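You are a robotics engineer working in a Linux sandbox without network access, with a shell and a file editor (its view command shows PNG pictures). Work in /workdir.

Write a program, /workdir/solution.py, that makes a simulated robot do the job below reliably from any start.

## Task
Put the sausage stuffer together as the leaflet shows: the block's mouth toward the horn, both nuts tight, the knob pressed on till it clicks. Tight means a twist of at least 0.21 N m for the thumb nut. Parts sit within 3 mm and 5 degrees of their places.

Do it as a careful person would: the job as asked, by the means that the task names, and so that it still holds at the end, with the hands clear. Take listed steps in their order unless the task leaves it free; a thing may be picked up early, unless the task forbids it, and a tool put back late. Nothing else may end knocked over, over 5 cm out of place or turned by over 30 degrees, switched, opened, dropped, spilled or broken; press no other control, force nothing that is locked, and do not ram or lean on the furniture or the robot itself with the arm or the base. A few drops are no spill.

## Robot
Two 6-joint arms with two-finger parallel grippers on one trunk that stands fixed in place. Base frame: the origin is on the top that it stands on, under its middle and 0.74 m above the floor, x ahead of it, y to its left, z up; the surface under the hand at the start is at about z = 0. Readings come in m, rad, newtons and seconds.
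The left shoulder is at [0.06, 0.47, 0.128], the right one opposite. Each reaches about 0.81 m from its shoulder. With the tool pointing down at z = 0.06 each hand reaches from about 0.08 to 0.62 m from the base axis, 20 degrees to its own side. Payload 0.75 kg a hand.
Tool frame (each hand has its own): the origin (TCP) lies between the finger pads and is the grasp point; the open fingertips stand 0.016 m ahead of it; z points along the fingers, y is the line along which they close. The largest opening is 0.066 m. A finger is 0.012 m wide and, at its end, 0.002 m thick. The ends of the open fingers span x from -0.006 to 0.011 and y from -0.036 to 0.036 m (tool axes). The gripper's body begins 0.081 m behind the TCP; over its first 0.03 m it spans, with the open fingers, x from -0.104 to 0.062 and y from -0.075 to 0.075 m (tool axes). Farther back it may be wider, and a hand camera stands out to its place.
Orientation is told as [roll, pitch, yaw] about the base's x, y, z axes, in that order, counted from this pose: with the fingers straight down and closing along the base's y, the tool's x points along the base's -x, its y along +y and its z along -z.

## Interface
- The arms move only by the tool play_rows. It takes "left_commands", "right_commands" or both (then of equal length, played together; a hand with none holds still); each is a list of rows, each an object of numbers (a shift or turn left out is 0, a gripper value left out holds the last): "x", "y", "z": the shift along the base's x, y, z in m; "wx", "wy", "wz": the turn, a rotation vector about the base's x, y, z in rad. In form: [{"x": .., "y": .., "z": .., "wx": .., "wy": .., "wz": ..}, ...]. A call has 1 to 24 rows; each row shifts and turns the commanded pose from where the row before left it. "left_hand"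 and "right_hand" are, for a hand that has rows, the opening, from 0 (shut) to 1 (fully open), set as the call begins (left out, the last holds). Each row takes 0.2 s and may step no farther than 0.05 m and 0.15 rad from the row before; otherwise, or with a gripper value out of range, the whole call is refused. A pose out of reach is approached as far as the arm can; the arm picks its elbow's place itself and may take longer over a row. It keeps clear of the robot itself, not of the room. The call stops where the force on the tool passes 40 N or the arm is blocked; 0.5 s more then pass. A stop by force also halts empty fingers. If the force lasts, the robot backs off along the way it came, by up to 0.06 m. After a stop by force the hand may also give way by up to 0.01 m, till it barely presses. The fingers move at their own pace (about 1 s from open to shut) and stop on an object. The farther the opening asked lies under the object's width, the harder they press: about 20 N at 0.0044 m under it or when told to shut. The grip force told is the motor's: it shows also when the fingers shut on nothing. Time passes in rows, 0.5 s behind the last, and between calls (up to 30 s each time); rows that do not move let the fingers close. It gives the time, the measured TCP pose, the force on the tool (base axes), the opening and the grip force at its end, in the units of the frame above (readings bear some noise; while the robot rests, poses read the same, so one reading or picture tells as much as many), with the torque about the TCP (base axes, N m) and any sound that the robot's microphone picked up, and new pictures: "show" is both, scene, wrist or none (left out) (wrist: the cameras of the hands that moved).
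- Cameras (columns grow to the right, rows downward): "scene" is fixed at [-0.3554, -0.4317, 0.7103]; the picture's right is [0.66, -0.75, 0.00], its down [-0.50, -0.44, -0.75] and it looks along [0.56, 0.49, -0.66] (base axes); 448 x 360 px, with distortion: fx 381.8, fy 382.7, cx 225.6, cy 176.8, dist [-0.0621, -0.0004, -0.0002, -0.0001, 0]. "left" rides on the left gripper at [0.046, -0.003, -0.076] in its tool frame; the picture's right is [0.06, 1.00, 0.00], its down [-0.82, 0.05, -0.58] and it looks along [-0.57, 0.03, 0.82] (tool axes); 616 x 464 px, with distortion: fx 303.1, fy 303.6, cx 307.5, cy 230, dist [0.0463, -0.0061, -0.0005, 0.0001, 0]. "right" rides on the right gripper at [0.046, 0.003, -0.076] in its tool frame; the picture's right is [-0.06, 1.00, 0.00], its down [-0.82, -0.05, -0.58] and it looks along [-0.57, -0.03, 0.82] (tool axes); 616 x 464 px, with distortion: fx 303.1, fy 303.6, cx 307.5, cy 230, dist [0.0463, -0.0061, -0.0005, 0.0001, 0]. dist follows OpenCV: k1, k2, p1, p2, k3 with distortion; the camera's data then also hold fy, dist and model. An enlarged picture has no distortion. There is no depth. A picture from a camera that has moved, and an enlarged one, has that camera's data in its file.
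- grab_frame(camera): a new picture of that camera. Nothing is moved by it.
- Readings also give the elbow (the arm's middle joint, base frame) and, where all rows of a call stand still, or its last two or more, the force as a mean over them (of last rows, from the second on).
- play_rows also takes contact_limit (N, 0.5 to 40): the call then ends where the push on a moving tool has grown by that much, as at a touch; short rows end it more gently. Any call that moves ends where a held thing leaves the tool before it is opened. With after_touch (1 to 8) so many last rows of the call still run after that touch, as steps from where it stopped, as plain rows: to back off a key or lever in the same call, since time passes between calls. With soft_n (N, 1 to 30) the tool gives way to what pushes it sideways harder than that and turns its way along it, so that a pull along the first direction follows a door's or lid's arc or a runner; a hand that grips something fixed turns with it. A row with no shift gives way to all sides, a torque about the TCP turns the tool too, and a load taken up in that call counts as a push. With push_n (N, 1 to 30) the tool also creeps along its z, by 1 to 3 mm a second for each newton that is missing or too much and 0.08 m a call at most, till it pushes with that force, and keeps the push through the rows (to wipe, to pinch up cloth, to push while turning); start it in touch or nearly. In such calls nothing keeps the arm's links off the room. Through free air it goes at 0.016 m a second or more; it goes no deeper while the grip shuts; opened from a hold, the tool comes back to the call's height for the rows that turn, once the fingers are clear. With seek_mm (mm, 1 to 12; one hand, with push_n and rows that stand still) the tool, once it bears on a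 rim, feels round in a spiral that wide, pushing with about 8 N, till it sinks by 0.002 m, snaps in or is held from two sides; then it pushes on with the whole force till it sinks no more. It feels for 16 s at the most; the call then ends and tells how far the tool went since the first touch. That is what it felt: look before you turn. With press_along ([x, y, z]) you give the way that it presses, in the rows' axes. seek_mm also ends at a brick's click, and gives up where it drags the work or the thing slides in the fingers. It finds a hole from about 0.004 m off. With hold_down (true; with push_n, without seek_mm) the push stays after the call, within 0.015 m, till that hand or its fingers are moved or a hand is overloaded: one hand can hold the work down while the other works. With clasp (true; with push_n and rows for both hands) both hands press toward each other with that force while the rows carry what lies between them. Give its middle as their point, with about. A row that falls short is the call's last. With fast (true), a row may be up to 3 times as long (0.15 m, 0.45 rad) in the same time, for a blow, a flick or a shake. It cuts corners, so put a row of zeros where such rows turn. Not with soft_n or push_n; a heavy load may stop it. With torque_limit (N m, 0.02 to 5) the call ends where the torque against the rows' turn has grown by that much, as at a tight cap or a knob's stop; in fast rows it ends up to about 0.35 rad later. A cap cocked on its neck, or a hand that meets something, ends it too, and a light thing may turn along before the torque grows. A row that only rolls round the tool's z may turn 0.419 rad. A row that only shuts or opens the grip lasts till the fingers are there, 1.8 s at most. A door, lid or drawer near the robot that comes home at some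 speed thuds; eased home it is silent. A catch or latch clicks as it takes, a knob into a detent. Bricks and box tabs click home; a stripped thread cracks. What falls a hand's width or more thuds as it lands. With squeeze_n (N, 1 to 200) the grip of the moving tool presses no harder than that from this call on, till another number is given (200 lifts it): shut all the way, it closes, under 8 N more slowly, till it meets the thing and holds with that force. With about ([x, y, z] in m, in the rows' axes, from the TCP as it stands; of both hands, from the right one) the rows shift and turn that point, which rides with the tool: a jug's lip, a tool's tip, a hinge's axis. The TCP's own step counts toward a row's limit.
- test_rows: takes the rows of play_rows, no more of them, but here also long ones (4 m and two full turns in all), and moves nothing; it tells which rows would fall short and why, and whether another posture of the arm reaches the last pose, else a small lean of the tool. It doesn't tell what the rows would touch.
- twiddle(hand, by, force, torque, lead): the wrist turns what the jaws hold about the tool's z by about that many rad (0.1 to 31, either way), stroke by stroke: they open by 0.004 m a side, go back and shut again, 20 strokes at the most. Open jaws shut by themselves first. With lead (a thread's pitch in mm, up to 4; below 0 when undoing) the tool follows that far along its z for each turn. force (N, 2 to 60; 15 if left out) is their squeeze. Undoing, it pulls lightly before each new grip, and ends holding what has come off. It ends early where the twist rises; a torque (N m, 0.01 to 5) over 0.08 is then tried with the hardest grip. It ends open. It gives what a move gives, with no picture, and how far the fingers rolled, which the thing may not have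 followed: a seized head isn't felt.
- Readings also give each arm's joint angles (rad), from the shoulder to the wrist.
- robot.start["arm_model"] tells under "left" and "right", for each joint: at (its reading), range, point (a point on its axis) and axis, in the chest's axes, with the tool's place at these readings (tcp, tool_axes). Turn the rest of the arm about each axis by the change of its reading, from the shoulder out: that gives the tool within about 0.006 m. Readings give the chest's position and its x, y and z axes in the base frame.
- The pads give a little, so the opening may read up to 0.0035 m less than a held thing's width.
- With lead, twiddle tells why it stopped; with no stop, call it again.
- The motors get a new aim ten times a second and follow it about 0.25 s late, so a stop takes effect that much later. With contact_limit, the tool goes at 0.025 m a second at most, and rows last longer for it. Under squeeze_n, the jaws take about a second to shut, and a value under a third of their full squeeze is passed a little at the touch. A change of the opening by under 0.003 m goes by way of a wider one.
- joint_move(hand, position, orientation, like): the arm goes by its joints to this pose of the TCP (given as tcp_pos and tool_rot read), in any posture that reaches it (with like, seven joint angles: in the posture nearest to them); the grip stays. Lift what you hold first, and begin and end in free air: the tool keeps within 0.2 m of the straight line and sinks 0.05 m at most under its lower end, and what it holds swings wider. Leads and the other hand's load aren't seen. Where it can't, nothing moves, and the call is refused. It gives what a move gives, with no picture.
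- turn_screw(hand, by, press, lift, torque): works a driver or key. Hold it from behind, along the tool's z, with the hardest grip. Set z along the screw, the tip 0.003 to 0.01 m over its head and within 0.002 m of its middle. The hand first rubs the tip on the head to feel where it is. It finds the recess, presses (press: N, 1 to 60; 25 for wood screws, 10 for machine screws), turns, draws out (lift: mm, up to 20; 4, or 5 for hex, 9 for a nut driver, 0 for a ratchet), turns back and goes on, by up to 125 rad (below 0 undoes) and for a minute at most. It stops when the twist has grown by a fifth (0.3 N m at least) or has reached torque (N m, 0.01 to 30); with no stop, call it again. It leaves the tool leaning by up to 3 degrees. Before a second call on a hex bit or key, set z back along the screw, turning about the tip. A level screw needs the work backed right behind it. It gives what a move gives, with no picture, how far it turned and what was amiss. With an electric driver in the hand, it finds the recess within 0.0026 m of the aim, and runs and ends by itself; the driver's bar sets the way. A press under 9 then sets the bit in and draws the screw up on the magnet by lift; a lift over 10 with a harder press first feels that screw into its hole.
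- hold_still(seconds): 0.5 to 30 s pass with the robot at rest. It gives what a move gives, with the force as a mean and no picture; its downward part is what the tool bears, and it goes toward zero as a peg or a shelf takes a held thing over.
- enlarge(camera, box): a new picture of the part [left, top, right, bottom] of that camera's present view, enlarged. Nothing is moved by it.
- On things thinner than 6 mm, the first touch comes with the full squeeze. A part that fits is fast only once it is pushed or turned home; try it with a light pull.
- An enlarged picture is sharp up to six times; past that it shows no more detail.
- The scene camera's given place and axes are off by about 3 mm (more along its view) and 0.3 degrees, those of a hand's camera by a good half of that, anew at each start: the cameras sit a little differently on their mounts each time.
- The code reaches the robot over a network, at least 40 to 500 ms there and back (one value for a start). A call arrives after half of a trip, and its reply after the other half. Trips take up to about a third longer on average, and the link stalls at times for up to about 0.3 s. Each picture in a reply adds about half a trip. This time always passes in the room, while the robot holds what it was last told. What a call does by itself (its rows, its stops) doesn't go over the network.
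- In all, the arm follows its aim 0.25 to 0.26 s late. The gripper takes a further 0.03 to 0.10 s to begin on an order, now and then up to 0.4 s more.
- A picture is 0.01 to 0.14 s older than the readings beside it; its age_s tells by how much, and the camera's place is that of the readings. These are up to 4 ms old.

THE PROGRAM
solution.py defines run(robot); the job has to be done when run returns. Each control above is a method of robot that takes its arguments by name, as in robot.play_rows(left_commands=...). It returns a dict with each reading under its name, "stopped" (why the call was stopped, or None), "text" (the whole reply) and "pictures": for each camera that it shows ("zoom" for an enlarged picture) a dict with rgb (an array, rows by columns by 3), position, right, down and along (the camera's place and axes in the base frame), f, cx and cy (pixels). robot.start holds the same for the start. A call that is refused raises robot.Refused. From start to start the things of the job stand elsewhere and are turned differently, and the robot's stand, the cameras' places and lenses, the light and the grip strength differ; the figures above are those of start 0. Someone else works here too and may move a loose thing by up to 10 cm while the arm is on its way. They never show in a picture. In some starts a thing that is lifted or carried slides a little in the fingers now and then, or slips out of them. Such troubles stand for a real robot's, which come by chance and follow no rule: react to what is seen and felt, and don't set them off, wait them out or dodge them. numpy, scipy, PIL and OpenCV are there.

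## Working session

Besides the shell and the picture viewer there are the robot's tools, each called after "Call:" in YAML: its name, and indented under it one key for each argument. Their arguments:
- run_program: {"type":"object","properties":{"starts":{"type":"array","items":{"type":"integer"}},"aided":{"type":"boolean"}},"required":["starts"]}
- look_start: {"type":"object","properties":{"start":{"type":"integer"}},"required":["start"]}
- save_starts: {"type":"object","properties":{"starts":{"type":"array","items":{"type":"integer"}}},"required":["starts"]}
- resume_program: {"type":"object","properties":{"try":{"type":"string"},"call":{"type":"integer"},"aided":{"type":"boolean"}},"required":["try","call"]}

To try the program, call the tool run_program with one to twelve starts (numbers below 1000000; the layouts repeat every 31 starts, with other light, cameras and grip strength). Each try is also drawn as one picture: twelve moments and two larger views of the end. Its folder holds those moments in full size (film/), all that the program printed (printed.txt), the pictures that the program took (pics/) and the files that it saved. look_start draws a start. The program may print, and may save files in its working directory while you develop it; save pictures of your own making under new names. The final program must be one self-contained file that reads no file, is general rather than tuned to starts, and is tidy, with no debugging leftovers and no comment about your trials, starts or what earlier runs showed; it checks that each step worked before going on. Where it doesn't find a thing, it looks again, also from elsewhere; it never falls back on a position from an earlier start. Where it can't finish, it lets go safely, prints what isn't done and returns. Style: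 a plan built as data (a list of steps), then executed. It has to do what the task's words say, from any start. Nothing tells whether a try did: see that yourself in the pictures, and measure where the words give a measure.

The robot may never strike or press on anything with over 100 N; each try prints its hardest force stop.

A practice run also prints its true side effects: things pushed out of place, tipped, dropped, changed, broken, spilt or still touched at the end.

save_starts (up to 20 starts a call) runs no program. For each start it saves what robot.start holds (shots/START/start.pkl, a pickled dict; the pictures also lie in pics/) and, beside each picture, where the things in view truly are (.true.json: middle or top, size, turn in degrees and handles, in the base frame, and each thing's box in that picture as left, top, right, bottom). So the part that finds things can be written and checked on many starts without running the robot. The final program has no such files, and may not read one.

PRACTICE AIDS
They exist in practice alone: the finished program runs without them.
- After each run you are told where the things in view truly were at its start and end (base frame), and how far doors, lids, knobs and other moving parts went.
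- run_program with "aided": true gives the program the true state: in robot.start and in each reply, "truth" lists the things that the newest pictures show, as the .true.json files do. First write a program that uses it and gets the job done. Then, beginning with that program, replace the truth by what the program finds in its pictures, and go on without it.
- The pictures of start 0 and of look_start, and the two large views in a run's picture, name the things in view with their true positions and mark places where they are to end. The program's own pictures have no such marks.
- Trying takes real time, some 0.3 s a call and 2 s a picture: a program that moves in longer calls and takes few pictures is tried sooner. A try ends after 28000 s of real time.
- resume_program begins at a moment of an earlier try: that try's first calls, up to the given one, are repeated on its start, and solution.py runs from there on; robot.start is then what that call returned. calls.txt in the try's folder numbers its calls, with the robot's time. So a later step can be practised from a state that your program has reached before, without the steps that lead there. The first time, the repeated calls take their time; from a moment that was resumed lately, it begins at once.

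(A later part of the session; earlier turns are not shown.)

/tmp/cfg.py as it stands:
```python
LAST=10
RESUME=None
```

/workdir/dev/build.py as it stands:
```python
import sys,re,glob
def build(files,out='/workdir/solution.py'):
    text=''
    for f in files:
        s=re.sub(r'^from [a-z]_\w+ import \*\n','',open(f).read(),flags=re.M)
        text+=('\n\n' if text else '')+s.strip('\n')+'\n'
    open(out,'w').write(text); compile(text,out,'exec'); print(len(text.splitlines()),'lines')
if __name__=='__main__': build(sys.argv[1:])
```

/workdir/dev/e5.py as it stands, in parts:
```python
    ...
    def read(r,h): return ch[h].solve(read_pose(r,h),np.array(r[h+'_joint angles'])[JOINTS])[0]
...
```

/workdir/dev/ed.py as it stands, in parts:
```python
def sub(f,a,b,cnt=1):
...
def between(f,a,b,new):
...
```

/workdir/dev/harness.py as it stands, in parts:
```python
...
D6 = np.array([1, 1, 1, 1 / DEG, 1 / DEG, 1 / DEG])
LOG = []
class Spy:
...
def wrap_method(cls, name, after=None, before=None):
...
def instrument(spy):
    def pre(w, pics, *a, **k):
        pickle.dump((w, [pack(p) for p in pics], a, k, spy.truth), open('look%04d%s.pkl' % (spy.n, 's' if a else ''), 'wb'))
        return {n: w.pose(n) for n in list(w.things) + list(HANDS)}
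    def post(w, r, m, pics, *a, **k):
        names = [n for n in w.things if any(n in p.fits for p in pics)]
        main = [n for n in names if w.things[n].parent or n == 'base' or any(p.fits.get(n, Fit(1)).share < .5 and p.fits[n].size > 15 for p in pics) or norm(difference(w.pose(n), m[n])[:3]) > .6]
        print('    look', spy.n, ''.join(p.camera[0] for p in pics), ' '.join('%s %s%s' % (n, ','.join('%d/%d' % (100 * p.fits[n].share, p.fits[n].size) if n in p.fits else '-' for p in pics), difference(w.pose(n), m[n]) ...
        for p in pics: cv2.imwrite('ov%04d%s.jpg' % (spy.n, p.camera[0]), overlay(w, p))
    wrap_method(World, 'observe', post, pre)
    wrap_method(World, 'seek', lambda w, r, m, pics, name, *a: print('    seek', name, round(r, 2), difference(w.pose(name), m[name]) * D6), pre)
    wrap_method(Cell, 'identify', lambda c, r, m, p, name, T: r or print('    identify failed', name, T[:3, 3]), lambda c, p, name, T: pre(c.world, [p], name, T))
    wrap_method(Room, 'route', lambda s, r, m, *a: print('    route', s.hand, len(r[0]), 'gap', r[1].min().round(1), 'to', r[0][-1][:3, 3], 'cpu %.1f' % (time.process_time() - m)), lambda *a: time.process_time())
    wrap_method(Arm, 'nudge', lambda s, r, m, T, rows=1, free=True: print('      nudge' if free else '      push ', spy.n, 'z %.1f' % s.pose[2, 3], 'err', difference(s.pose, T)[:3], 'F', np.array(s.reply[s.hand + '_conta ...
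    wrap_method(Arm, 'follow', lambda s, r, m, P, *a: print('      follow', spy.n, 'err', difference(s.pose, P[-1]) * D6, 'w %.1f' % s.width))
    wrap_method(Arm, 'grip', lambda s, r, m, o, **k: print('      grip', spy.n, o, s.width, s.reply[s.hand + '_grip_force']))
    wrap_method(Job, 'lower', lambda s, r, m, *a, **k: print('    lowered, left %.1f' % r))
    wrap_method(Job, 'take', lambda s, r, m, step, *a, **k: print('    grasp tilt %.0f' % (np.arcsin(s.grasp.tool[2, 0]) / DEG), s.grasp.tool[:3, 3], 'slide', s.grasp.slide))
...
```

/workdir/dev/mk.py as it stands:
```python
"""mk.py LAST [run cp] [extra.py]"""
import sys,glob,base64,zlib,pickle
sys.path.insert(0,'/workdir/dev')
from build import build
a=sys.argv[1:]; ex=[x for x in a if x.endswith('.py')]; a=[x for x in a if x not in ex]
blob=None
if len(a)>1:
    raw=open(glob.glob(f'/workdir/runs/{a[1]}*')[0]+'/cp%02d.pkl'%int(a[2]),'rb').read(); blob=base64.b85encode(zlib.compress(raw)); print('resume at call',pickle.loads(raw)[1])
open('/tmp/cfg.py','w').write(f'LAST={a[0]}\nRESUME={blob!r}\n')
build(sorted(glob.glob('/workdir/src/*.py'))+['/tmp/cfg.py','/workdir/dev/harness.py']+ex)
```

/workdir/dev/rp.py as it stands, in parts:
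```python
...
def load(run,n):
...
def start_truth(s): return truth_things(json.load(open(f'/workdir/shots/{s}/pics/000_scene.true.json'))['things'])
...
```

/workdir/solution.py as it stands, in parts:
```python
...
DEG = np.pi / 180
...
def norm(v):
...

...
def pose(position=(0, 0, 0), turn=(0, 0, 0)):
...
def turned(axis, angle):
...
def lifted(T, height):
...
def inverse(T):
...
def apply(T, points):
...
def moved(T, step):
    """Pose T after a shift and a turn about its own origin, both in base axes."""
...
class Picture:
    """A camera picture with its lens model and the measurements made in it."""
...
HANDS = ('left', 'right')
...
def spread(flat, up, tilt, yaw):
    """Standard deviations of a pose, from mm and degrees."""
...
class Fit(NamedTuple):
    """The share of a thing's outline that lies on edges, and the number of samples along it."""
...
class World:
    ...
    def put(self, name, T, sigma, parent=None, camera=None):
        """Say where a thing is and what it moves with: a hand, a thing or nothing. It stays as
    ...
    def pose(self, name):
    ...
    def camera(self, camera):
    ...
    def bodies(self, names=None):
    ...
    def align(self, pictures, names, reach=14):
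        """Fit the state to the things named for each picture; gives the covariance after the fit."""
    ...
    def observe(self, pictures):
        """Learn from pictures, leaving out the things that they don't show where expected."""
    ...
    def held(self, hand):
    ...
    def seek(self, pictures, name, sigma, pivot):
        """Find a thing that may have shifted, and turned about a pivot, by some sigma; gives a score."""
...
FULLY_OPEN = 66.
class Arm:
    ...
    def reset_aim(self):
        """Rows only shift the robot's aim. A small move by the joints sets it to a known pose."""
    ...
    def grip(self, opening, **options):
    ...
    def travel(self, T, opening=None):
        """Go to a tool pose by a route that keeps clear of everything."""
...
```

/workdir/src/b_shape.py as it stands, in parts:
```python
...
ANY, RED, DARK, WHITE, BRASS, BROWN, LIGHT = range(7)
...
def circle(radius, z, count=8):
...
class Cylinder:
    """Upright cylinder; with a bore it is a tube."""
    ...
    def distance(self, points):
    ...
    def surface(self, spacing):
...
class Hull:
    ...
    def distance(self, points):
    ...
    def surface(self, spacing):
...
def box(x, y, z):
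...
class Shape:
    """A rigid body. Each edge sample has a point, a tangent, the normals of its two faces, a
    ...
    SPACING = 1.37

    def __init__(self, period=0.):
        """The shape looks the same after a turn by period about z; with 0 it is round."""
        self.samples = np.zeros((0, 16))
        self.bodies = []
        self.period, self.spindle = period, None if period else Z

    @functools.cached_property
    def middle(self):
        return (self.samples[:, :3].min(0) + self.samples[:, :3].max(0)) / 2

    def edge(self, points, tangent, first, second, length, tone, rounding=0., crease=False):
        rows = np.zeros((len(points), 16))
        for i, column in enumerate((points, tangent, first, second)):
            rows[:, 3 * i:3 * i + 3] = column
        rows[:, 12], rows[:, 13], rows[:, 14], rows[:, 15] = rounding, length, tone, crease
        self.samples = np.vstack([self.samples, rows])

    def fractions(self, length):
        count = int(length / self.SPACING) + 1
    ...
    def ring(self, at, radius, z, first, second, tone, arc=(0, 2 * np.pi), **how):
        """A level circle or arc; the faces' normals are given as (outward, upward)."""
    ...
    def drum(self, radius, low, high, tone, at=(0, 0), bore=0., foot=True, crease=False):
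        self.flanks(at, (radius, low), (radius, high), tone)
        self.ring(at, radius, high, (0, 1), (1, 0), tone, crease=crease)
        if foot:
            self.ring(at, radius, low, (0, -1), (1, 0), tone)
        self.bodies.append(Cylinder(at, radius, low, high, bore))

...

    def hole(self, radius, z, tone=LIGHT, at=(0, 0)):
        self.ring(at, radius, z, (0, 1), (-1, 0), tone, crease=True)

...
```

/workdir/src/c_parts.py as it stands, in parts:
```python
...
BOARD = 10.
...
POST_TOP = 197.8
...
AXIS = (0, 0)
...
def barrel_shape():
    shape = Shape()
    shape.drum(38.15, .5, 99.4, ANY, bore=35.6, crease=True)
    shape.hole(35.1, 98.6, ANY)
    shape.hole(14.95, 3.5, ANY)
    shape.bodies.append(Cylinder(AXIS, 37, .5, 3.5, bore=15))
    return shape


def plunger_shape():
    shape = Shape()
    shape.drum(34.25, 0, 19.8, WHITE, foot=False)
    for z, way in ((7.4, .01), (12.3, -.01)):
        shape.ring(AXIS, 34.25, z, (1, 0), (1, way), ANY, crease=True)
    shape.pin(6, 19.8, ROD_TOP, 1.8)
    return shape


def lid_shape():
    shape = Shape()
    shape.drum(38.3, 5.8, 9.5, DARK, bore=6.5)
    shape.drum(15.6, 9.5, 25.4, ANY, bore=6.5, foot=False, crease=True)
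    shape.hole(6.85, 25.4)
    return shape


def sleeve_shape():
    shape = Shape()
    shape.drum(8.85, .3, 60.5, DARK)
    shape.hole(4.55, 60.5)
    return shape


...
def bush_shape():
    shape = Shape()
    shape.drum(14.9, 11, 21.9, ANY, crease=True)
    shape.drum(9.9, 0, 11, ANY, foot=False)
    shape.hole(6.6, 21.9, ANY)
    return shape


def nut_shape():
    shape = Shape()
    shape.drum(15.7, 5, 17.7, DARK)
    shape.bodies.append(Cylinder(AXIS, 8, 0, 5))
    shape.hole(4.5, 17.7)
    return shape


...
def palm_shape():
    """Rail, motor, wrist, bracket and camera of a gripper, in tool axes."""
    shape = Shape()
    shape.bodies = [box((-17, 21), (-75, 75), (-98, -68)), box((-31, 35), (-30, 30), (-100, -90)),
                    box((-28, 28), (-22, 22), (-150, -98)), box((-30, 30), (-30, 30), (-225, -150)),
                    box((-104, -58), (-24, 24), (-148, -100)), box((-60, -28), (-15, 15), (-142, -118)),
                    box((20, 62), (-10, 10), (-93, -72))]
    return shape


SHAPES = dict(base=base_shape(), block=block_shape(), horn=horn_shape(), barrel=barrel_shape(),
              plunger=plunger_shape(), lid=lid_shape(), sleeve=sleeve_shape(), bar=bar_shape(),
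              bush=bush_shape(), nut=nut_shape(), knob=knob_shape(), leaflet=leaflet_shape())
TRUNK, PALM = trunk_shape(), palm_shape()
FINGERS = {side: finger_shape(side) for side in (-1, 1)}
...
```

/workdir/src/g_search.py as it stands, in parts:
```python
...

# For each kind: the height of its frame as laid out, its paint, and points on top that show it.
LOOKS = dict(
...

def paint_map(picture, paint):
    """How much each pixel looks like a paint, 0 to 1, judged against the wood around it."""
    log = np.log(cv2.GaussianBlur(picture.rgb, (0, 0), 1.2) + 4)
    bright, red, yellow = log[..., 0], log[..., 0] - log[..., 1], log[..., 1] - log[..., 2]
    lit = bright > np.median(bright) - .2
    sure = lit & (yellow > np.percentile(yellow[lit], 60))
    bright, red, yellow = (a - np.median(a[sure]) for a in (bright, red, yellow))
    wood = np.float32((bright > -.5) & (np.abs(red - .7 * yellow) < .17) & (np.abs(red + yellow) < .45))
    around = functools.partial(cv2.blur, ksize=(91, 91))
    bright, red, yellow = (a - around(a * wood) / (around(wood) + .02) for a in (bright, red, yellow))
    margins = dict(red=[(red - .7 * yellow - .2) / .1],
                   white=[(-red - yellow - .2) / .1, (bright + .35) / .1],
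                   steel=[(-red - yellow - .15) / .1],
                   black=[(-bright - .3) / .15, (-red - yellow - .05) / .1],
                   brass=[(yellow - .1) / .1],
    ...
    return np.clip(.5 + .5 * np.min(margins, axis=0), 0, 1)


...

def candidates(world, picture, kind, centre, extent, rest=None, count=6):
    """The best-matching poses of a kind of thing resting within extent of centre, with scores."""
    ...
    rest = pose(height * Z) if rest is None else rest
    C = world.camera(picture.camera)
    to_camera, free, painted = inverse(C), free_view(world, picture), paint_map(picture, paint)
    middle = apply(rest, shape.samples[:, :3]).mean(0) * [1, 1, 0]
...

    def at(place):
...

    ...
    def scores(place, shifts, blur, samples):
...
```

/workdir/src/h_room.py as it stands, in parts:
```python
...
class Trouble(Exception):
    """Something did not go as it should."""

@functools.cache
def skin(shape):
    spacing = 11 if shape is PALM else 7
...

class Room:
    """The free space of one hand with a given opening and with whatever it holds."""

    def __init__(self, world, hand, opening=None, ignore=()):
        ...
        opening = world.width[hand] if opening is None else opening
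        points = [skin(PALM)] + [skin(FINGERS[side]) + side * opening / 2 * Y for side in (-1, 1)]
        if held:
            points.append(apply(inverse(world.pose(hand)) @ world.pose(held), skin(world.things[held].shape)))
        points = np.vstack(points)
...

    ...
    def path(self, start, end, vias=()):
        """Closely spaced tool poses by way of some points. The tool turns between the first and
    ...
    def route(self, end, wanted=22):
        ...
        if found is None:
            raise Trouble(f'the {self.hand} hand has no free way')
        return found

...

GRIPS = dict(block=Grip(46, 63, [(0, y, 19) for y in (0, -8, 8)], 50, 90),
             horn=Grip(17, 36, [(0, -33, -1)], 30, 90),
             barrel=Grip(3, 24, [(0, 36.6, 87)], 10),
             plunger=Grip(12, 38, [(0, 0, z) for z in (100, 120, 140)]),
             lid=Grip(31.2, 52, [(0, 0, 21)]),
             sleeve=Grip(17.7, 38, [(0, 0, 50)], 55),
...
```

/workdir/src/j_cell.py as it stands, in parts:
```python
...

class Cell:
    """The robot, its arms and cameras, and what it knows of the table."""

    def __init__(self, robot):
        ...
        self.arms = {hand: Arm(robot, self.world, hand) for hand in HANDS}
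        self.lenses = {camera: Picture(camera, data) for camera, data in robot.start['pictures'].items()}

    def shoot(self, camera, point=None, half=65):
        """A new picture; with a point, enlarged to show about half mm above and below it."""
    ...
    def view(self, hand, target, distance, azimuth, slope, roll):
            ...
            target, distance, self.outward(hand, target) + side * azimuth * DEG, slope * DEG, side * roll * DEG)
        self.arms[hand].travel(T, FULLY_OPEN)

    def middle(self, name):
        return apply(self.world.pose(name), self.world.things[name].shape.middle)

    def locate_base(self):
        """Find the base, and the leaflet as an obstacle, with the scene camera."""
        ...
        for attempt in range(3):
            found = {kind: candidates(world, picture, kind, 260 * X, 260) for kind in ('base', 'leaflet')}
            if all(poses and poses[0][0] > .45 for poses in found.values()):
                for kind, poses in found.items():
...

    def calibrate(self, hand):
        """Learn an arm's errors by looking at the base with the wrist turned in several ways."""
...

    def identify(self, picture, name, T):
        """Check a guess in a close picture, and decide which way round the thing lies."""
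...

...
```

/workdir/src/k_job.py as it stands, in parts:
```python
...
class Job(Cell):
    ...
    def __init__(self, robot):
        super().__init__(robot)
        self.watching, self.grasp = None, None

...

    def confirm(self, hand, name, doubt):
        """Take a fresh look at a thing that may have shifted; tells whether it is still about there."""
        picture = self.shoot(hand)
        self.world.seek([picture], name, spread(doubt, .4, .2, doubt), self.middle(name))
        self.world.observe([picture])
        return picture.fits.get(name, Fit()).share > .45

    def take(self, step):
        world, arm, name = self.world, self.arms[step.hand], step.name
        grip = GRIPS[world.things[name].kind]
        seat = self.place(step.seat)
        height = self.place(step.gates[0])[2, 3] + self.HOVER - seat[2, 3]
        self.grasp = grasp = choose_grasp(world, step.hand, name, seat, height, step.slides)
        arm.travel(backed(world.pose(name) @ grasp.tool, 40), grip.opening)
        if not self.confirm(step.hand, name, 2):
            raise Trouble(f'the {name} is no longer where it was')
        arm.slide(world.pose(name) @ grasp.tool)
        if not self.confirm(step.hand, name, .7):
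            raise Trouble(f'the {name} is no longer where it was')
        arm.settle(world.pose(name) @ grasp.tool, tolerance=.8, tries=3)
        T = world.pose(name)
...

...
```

```bash
cd /workdir; cut -c1-180 runs/011_start1/printed.txt | grep -v "seek" | tail -48; tail -8 runs/011_start9/printed.txt | cut -c1-180; cat runs/011_start1/calls.txt | tail -4
```

```text
      follow 10 err [-0.5 0.7 -0.3 -0.1 -0.3 -0.3] w 66.0
    look 11 l base 88/142
    look 12 l 
    look 13 l 
    look 14 l base 97/58
    look 15 l 
    route right 43 gap 22.0 to [152.0 -77.7 274.0] cpu 0.0
      follow 16 err [-0.7 0.5 -8.5 -1.3 0.1 -0.2] w 66.0
    look 17 r base 87/298[-0.7 -0.4 0.0 0.0 -0.0 -0.1] plunger 84/94
    route right 22 gap 22.0 to [187.0 -36.6 266.5] cpu 0.0
      follow 18 err [-0.7 -1.1 2.8 0.3 -0.2 -0.0] w 66.0
    look 19 r base 87/289
    route right 22 gap 22.0 to [191.1 -91.0 271.8] cpu 0.0
      follow 20 err [0.2 -0.0 -1.3 -0.0 -0.0 0.0] w 66.0
    look 21 r base 87/292
    route right 16 gap 22.0 to [180.9 -170.7 258.6] cpu 0.0
      follow 22 err [-0.1 -0.6 0.3 0.0 -0.1 0.0] w 66.0
    look 23 r base 90/77
    identify failed horn [-0.5 -390.8 27.0]
    look 25 r 
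    look 26 r 
    look 27 r 
    look 28 r horn 86/152
    look 29 r 
    look 30 r 
    look 31 r 
    look 32 r 
    look 33 s base 85/365 barrel 54/36[-0.9 0.2 0.0 0.0 -0.0 -0.0] plunger 83/138[-0.8 0.2 -0.2 -0.0 -0.0 -0.0]
CHECKPOINT 0 call 33 t 48.9 cpu 28
STEP 0 fit block
    route right 42 gap 22.0 to [259.5 -132.2 269.7] cpu 0.0
      follow 34 err [-1.5 -0.1 0.5 -0.1 -0.0 0.3] w 66.0
    route left 34 gap 14.7 to [76.5 242.9 75.7] cpu 0.0
      follow 35 err [0.1 -0.2 1.0 -0.1 0.1 0.1] w 63.0
    look 36 l base 76/189
      follow 37 err [-0.5 1.6 -3.2 0.5 -0.0 -0.3] w 63.0
    look 38 l base 75/136
      nudge 39 z 38.9 err [1.1 0.5 -0.4] F [-1.6 -0.4 -7.4] w 63.0
      nudge 40 z 39.4 err [-0.1 -0.2 0.1] F [0.5 0.6 -3.3] w 63.0
      grip 41 0 45.400000000000006 20.9
      follow 42 err [-0.5 -0.1 -0.1 0.0 0.1 -0.2] w 45.4
    grasp tilt -25 [0.0 9.5 29.3] slide 0
    look 43 l base 81/42 block 88/119
    route left 67 gap 12.0 to [211.4 27.2 84.4] cpu 3.6
      ! 44 play_rows ['stopped in row 10 (left hand): the held thing left the tool; the commanded pose is now the measured one'] 
FAILED 44 Trouble('the left hand was stopped: stopped in row 10 (left hand): the held thing left the tool; the commanded pose is now the measured one')
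END t 87.2 cpu 34
                                                                                                                                                                                    
      follow 34 err [-0.5 -0.5 -0.7 -0.2 -0.1 -0.2] w 66.0
    route left 37 gap 11.5 to [71.0 173.7 65.4] cpu 0.1
      follow 35 err [-0.9 1.2 1.4 0.1 -0.0 0.2] w 63.0
    seek block 0.01 [0.0 0.0 0.0 0.0 0.0 0.0]
    look 36 l base 5/20 block 1/173 barrel 27/20 plunger 34/82
FAILED 36 Trouble('the block is no longer where it was')
END t 76.5 cpu 29
                                                                                                                                                                                    
41 78.9 s play_rows
42 80.5 s play_rows
43 80.6 s grab_frame
44 87.2 s play_rows
```

View /workdir/runs/011_start1/film.png

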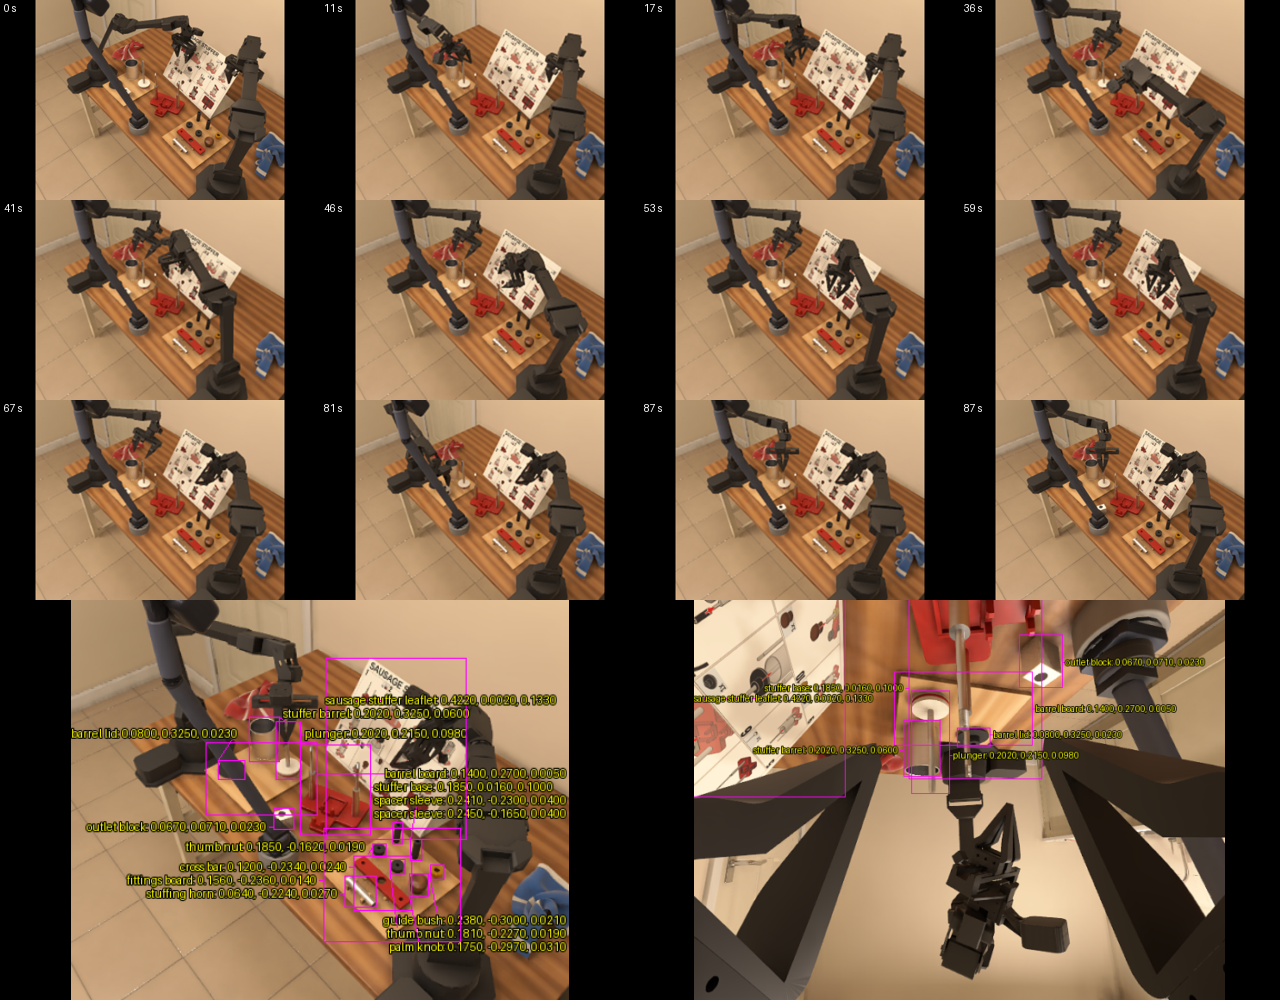

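```bash
cd /workdir; python3 - <<'EOF'
import sys; sys.path.insert(0,'dev')
from ed import *
f='src/b_shape.py'
sub(f,'''    def hole(self, radius, z, tone=LIGHT, at=(0, 0)):
        self.ring(at, radius, z, (0, 1), (-1, 0), tone, crease=True)''','''    def hole(self, radius, z, tone=LIGHT, at=(0, 0), up=1):
        self.ring(at, radius, z, (0, up), (-1, 0), tone, crease=True)''')
sub(f,'''            self.ring(at, radius, low, (0, -1), (1, 0), tone)''','''            self.ring(at, radius, low, (0, -1), (1, 0), tone, crease=crease)''')
sub(f,'''    def edge(self, points''','''    @functools.cached_property
    def skin(self):
        return np.vstack([body.surface(self.grain) for body in self.bodies])

    def edge(self, points''')
sub(f,"def __init__(self, period=0.):","def __init__(self, period=0., grain=7):")
sub(f,"        self.bodies = []\n","        self.bodies, self.grain = [], grain\n")
f='src/c_parts.py'
sub(f,'''in tool axes."""
    shape = Shape()
    shape.bodies = [box((-17''','''in tool axes."""
    shape = Shape(grain=11)
    shape.bodies = [box((-17''')
sub(f,"    shape.hole(14.95, 3.5, ANY)\n","    shape.hole(14.95, 3.5, ANY)\n    shape.hole(14.95, .5, ANY, up=-1)\n")
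sub(f,"shape.drum(34.25, 0, 19.8, WHITE, foot=False)","shape.drum(34.25, 1, 19.8, WHITE)")
sub(f,"    shape.hole(6.85, 25.4)\n","    shape.drum(34, .5, 5.8, ANY, bore=6.5)\n    shape.hole(6.85, 25.4)\n    shape.hole(6.85, .5, up=-1)\n")
sub(f,"    shape.hole(4.55, 60.5)\n","    shape.hole(4.55, 60.5)\n    shape.hole(4.55, .3, up=-1)\n")
sub(f,"shape.drum(9.9, 0, 11, ANY, foot=False)\n    shape.hole(6.6, 21.9, ANY)\n","shape.drum(9.9, .5, 11, ANY, crease=True)\n    shape.hole(6.6, 21.9, ANY)\n    shape.hole(6.6, .5, ANY, up=-1)\n")
sub(f,"    shape.bodies.append(Cylinder(AXIS, 8, 0, 5))\n    shape.hole(4.5, 17.7)\n","    shape.drum(8, .3, 5, ANY, crease=True)\n    shape.hole(4.5, 17.7)\n    shape.hole(4.5, .3, up=-1)\n")
f='src/h_room.py'
between(f,'@functools.cache\ndef skin','class Room','')
sub(f,"[skin(PALM)] + [skin(FINGERS[side]) +","[PALM.skin] + [FINGERS[side].skin +")
sub(f,"skin(world.things[held].shape)","world.things[held].shape.skin")
f='src/g_search.py'
between(f,'# For each kind','def paint_map','''
class Look(NamedTuple):
    """For a kind of thing: the height of its frame as laid out, its paint, points on top that show
    the paint, and by how many degrees about x it may be tipped where it lies after a fall."""
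    height: float
    paint: str
    spots: list
    falls: tuple = (0, 90)


LOOKS = dict(
    base=Look(0, 'red', [(x, y, 16) for x in (-75, -40, 40, 75) for y in (-28, 42)] + [(0, -55, 16), (0, -70, 16)]),
    block=Look(BOARD, 'white', [(x, y, 34) for x in (-18, 0, 18) for y in (-18, 18)]),
    horn=Look(27, 'steel', [(x, y, 7) for x in (-4, 4) for y in (-3, -22, -42, -62, -82)], (4, -90)),
    barrel=Look(BOARD, 'steel', circle(22, 99)),
    plunger=Look(BOARD, 'white', circle(26, 20), (0, 100)),
    lid=Look(BOARD, 'black', circle(30, 10) + circle(11, 25, 4), (0, 180)),
    sleeve=Look(BOARD, 'black', circle(6.5, 60, 4) + [(0, 0, z) for z in (10, 25, 40)]),
    bar=Look(18, 'red', [(x, y, 12) for x in (-72, -45, -20, 20, 45, 72) for y in (-10, 10)]),
    bush=Look(BOARD, 'brass', circle(11, 22), (0, 90, 180)),
    nut=Look(BOARD, 'black', circle(11, 18)),
    knob=Look(BOARD, 'brown', circle(15, 37) + [(0, 0, 41)], (0, 80, 180)),
    leaflet=Look(0, 'white', [(x, .5 * s, .866 * s) for x in (-203, 203) for s in (20, 150, 280)]
                 + [(x, 3, 5) for x in (-100, 0, 100)]))


def lowest(shape, T):
    return apply(T, shape.skin)[..., 2].min(-1)


def rests(kind, fallen):
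    """The poses in which a kind of thing may rest over the origin, but for a turn about z."""
    tipped = [turned(X, angle * DEG) for angle in LOOKS[kind].falls]
    if fallen:
        return [lifted(T, BOARD / 2 - lowest(SHAPES[kind], T)) for T in tipped]
    return [pose(LOOKS[kind].height * Z)]


def lookalikes(kind, T, fallen):
    """The poses that give about the same outline as T."""
    shape = SHAPES[kind]
    if kind == 'block':
        turns = Rotation.create_group('O' if fallen else 'C4').as_rotvec()
    elif kind == 'horn':
        turns = [0 * Z, np.pi * Z]
    else:
        turns = [0 * X, np.pi * X][:1 + (fallen and kind not in ('sleeve', 'bar', 'plunger'))]
    return T @ pose(shape.middle, turns) @ pose(-shape.middle)


''')
between(f,'def candidates(','    C = world.camera(picture.camera)\n    to_camera','''def candidates(world, picture, kind, rest, centre, extent, count=5):
    """The best-matching poses of a kind of thing resting within extent of centre, with scores."""
    shape, (_, paint, spots, _) = SHAPES[kind], LOOKS[kind]
    turning = shape.period if abs(rest[2, 2]) > .99 else 2 * np.pi
    if rest[2, 2] < .9:
        spots = spots + .4 * (shape.skin.mean(0) - spots)
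''')
f='src/j_cell.py'
sub(f,"candidates(world, picture, kind, 260 * X, 260) for kind in ('base', 'leaflet')}","candidates(world, picture, kind, np.eye(4), 260 * X, 260)\n                     for kind in ('base', 'leaflet')}")
sub(f,"for camera, data in robot.start['pictures'].items()}\n","for camera, data in robot.start['pictures'].items()}\n        self.missing, self.watching = {}, None\n")
sub(f,"        self.arms[hand].travel(T, FULLY_OPEN)\n","        self.watching = None\n        self.arms[hand].travel(T, FULLY_OPEN)\n")
between(f,'    def identify(',None,'''    def weigh(self, picture, name, T, sigma):
        """How well a thing near the pose T fits a picture, and its best pose. Nothing is learnt."""
        world = self.world
        world.put(name, T, np.zeros(6), camera=picture.camera)
        before = world.x.copy(), world.P.copy()
        world.seek([picture], name, sigma, self.middle(name))
        world.align([picture], [[name]])
        result = picture.fits.pop(name, Fit()), world.pose(name)
        world.x, world.P = before
        del world.things[name]
        return result

    def identify(self, hand, name, T, fallen):
        """Check a guess in close pictures, from as many sides as it takes to tell which way round
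        the thing lies."""
        world, kind = self.world, name.split()[0]
        shape, sigma = SHAPES[kind], spread(3, 4, 5, 5) if fallen else spread(2, .5, .4, 3)
        middle, half = apply(T, shape.middle), norm(shape.skin - shape.middle).max() + 15
        guesses = lookalikes(kind, T, fallen)
        evidence = np.zeros(len(guesses))
        for view in (None, *SIDE_VIEWS):
            if view and not self.try_view(hand, middle, 280, *view):
                continue
            picture = self.shoot(hand, middle, half)
            fits, guesses = map(np.array, zip(*(self.weigh(picture, name, guess, sigma) for guess in guesses)))
            evidence += (2 * fits[:, 0] - 1) * fits[:, 1]
            share, size = fits[evidence.argmax()]
            shown, rivals = share > .55 and size > 30, evidence > evidence.max() - max(8, .06 * size)
            if not shown and not view:
                return False
            guesses, evidence = guesses[rivals], evidence[rivals]
            if shown and len(guesses) == 1:
                world.put(name, guesses[0], sigma, camera=hand)
                world.observe([picture])
                return True
        return False

    def guesses(self, picture, name, centre, fallen):
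        """Where a thing may be in a picture, away from the known things, the likeliest first."""
        def free(T):
            return all(np.mean(shape.distance(apply(inverse(U) @ T, SHAPES[kind].skin)) < -3 - 7 * fallen) < .03
                       and shape.distance(apply(inverse(U) @ T, SHAPES[kind].middle[None]))[0] > 2
                       for _, shape, U in self.world.bodies() + [(None, TRUNK, np.eye(4))])

        kind = name.split()[0]
        found = sum((candidates(self.world, picture, kind, rest, centre, 220) for rest in rests(kind, fallen)), [])
        return [T for score, T in sorted(found, key=lambda item: -item[0]) if score > .45 and free(T)][:3]

    def lose(self, name):
        self.missing[name] = self.middle(name)
        del self.world.things[name]

    def scan(self, hand, centre, view, names, fallen):
        """Look down on a part of the table for some missing things."""
        picture = None
        for name in names:
            if picture is None or norm(self.arms[hand].pose[:3, 3] - place) > 5:
                if not self.try_view(hand, np.r_[centre[:2], 30], 300, *view):
                    return
                picture = self.shoot(hand)
                self.world.observe([picture])
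                place = self.arms[hand].pose[:3, 3]
            if any(self.identify(hand, name, T, fallen) for T in self.guesses(picture, name, centre, fallen)):
                del self.missing[name]

    def nearest(self, point):
        return min(HANDS, key=lambda hand: norm(point - self.world.chains[hand].shoulder))

    def side(self, hand):
        """The middle of the table between the base and an arm."""
        return (self.world.pose('base')[:3, 3] + self.world.chains[hand].shoulder) / 2

    def find(self, fallen=()):
        """Look for the missing things, first where they were last, from ever more sides, and
        also elsewhere. The hands keep high until all are found."""
        self.world.floor = POST_TOP + 10
        for attempt, view in enumerate(2 * TOP_VIEWS):
            for hand in HANDS:
                names = [name for name, place in self.missing.items()
                         if self.nearest(place) == hand or attempt >= len(TOP_VIEWS)]
                if names:
                    centre = np.mean([self.missing[name] for name in names], axis=0)
                    centre = centre if attempt < len(TOP_VIEWS) else self.side(hand)
                    self.scan(hand, centre, view, names, attempt >= 2 or any(name in fallen for name in names))
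        if self.missing:
            raise Trouble('not to be seen: ' + ', '.join(self.missing))
        self.world.floor = BOARD

    def survey(self, steps):
        for arm in self.arms.values():
            arm.reset_aim()
        self.locate_base()
        for hand in HANDS:
            self.calibrate(hand)
            self.try_view(hand, self.side(hand) * [1, 1, 0], 330, *TOP_VIEWS[0])
        self.missing = {step.name: self.side(step.hand) for step in steps if step.action == 'fit'}
        self.find()
        self.world.observe([self.shoot('scene', apply(self.world.pose('base'), 90 * Z), 140)])
''')
sub(f,"    def middle(self, name):","""    def try_view(self, *view):
        try:
            self.view(*view)
        except NoRoom:
            return False
        return True

    def middle(self, name):""")
sub(f,"\nclass Cell:","""# Azimuth, slope and roll of a hand's camera, in degrees.
TOP_VIEWS = ((170, 25, -100), (90, 5, -130), (0, 20, -100), (-90, 30, 0), (90, 30, 0), (0, 20, 100))
SIDE_VIEWS = ((0, 40, 0), (110, 35, -60), (-110, 35, 60), (180, 30, -100), (55, 40, 0), (-55, 40, 0))


class Cell:""")
f='src/h_room.py'
sub(f,'''class Room:''','''class NoRoom(Trouble):
    """A move could not be planned, and nothing has moved."""


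class Room:''')
s=open('src/h_room.py').read().replace("raise Trouble","raise NoRoom"); open('src/h_room.py','w').write(s)
sub(f,"[(0, y, 19) for y in (0, -8, 8)]","[(0, y, z) for z in (19, 25) for y in (0, -8, 8)]")
f='src/k_job.py'
sub(f,"self.watching, self.grasp = None, None","self.grasp, self.fallen = None, set()")
between(f,'    def confirm(','    def take(','''    def confirm(self, hand, name, doubt):
        """Take a fresh look at a thing, which somebody may have moved."""
        world, picture = self.world, self.shoot(hand)
        before = world.x.copy(), world.P.copy()
        world.seek([picture], name, spread(doubt, .4, .2, doubt), self.middle(name))
        world.observe([picture])
        if picture.fits.get(name, Fit()).share < .45:
            world.x, world.P = before
            self.lose(name)
            raise Trouble(f'the {name} is no longer where it was')

''')
sub(f,'''        if not self.confirm(step.hand, name, 2):
            raise Trouble(f'the {name} is no longer where it was')
''','''        self.confirm(step.hand, name, 2)
''')
sub(f,'''        if not self.confirm(step.hand, name, .7):
            raise Trouble(f'the {name} is no longer where it was')
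''','''        self.confirm(step.hand, name, .7)
''')
s=open('src/k_job.py').read()+'''
    def recover(self, step):
        """Get clear after a trouble, and find again what has gone missing."""
        world, arm, name = self.world, self.arms[step.hand], step.name
        if world.held(step.hand):
            arm.grip(0)
            if arm.width > GRIPS[world.things[name].kind].width - 4.5:
                raise Trouble('held')
            self.lose(name)
            self.fallen.add(name)
        if not self.missing:
            raise Trouble('other')
        self.find(self.fallen)

    def perform(self, step):
        for attempt in range(4):
            try:
                return getattr(self, step.action)(step)
            except Trouble as trouble:
                print(trouble)
                self.recover(step)
        raise Trouble(f'the {step.name} is not in its place')
'''
open('src/k_job.py','w').write(s)
f='dev/harness.py'
between(f,"    wrap_method(Cell, 'identify'","    wrap_method(Room","""    wrap_method(Cell, 'identify', lambda c, r, m, h, name, T, fallen: (r and not fallen) or print('    identify', r, name, (c.world.pose(name) if r else T)[:3, 2:].T.ravel()))
    def weigh_pre(c, p, name, T, sigma):
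        if QUIET[1] != spy.n: pre(c.world, [p], name, T, sigma, 'weigh')
        QUIET[:] = True, spy.n
    wrap_method(Cell, 'weigh', lambda *a: QUIET.__setitem__(0, False), weigh_pre)
""")
sub(f,"LOG = []","LOG = []; QUIET = [False, 0]")
sub(f,"        pickle.dump((w, [pack","        if not QUIET[0]: pickle.dump((w, [pack")
sub(f,"lambda w, r, m, pics, name, *a: print('    seek'","lambda w, r, m, pics, name, *a: QUIET[0] or print('    seek'")
EOF
export OMP_NUM_THREADS=1 OPENBLAS_NUM_THREADS=1; python3 dev/mk.py 10; python3 -m pyflakes solution.py 2>&1 | head; cat > /tmp/a.py <<'EOF'
import sys; sys.path.insert(0,'/workdir/dev')
from rp import *
for s in range(int(sys.argv[1]),20,2):
    d=pickle.load(open(f'/workdir/shots/{s}/start.pkl','rb')); w=World(d); p=Picture('scene',d['pictures']['scene']); T=start_truth(s); line=str(s)
    for k in ('base','leaflet'):
        t=time.time(); c=candidates(w,p,k,np.eye(4),260*X,260)
        line+=' %s %.1fs '%(k,time.time()-t)+' '.join('%.2f(%.0f)'%(sc,norm(U[:3,3]-T[k][:3,3])) for sc,U in c[:2])
    print(line)
EOF
(python3 /tmp/a.py 0 & python3 /tmp/a.py 1; wait)
```

```text
1986 lines
python3.13: No module named pyflakes
1 base 1.5s 0.67(3) 0.41(16) leaflet 1.9s 0.82(3) 0.45(96)
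3 base 1.2s 0.74(4) 0.40(6) leaflet 1.9s 0.72(5) 0.39(176)
5 base 1.7s 0.70(5) 0.37(21) leaflet 0.6s 0.59(7) 0.37(150)
7 base 1.8s 0.73(6) 0.41(5) leaflet 2.1s 0.64(22) 0.48(732)
9 base 1.4s 0.67(9) 0.45(10) leaflet 1.5s 0.60(6) 0.50(97)
11 base 1.1s 0.69(4) 0.43(7) leaflet 1.1s 0.85(7) 0.34(103)
13 base 1.0s 0.71(3) 0.37(15) leaflet 1.3s 0.73(6) 0.37(236)
15 base 1.1s 0.73(3) 0.43(18) leaflet 1.3s 0.91(1) 0.50(65)
17 base 1.8s 0.75(2) 0.43(17) leaflet 0.7s 0.72(2) 0.50(99)
19 base 2.1s 0.72(8) 0.46(6) leaflet 1.4s 0.72(6) 0.48(388)
0 base 1.9s 0.73(8) 0.43(16) leaflet 2.2s 0.80(13) 0.44(84)
2 base 2.2s 0.73(3) 0.35(11) leaflet 1.7s 0.79(6) 0.38(230)
4 base 1.1s 0.66(5) 0.40(15) leaflet 2.0s 0.69(4) 0.45(678)
6 base 1.6s 0.70(3) 0.39(16) leaflet 1.4s 0.70(11) 0.37(213)
8 base 1.4s 0.70(6) 0.41(13) leaflet 1.2s 0.82(8) 0.41(95)
10 base 1.5s 0.72(8) 0.44(19) leaflet 0.4s 0.72(11) 0.44(86)
12 base 1.3s 0.67(3) 0.42(16) leaflet 2.3s 0.81(5) 0.41(92)
14 base 1.7s 0.70(3) 0.40(7) leaflet 1.3s 0.79(2) 0.39(84)
16 base 1.4s 0.65(4) 0.43(14) leaflet 0.5s 0.70(4) 0.40(159)
18 base 1.2s 0.71(1) 0.42(3) leaflet 1.6s 0.76(3) 0.48(538)
```

```bash
cd /workdir; sed -i 's/poses\[0\]\[0\] > .45/poses[0][0] > .53/' src/j_cell.py; python3 dev/mk.py 10; cat > dev/sum.sh <<'EOF'
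for d in /workdir/runs/$1_*; do echo "== $(basename $d)"; grep -v -E "^ +(look|seek|route|follow|nudge|push|grip|lowered|grasp)|^ *$|^CHECK|^STEP|placed" $d/printed.txt | cut -c1-${2:-170}; grep placed $d/printed.txt | sed 's/ *placed//' | tr '\n' ' '; echo; done
EOF
```

```text
1986 lines
```

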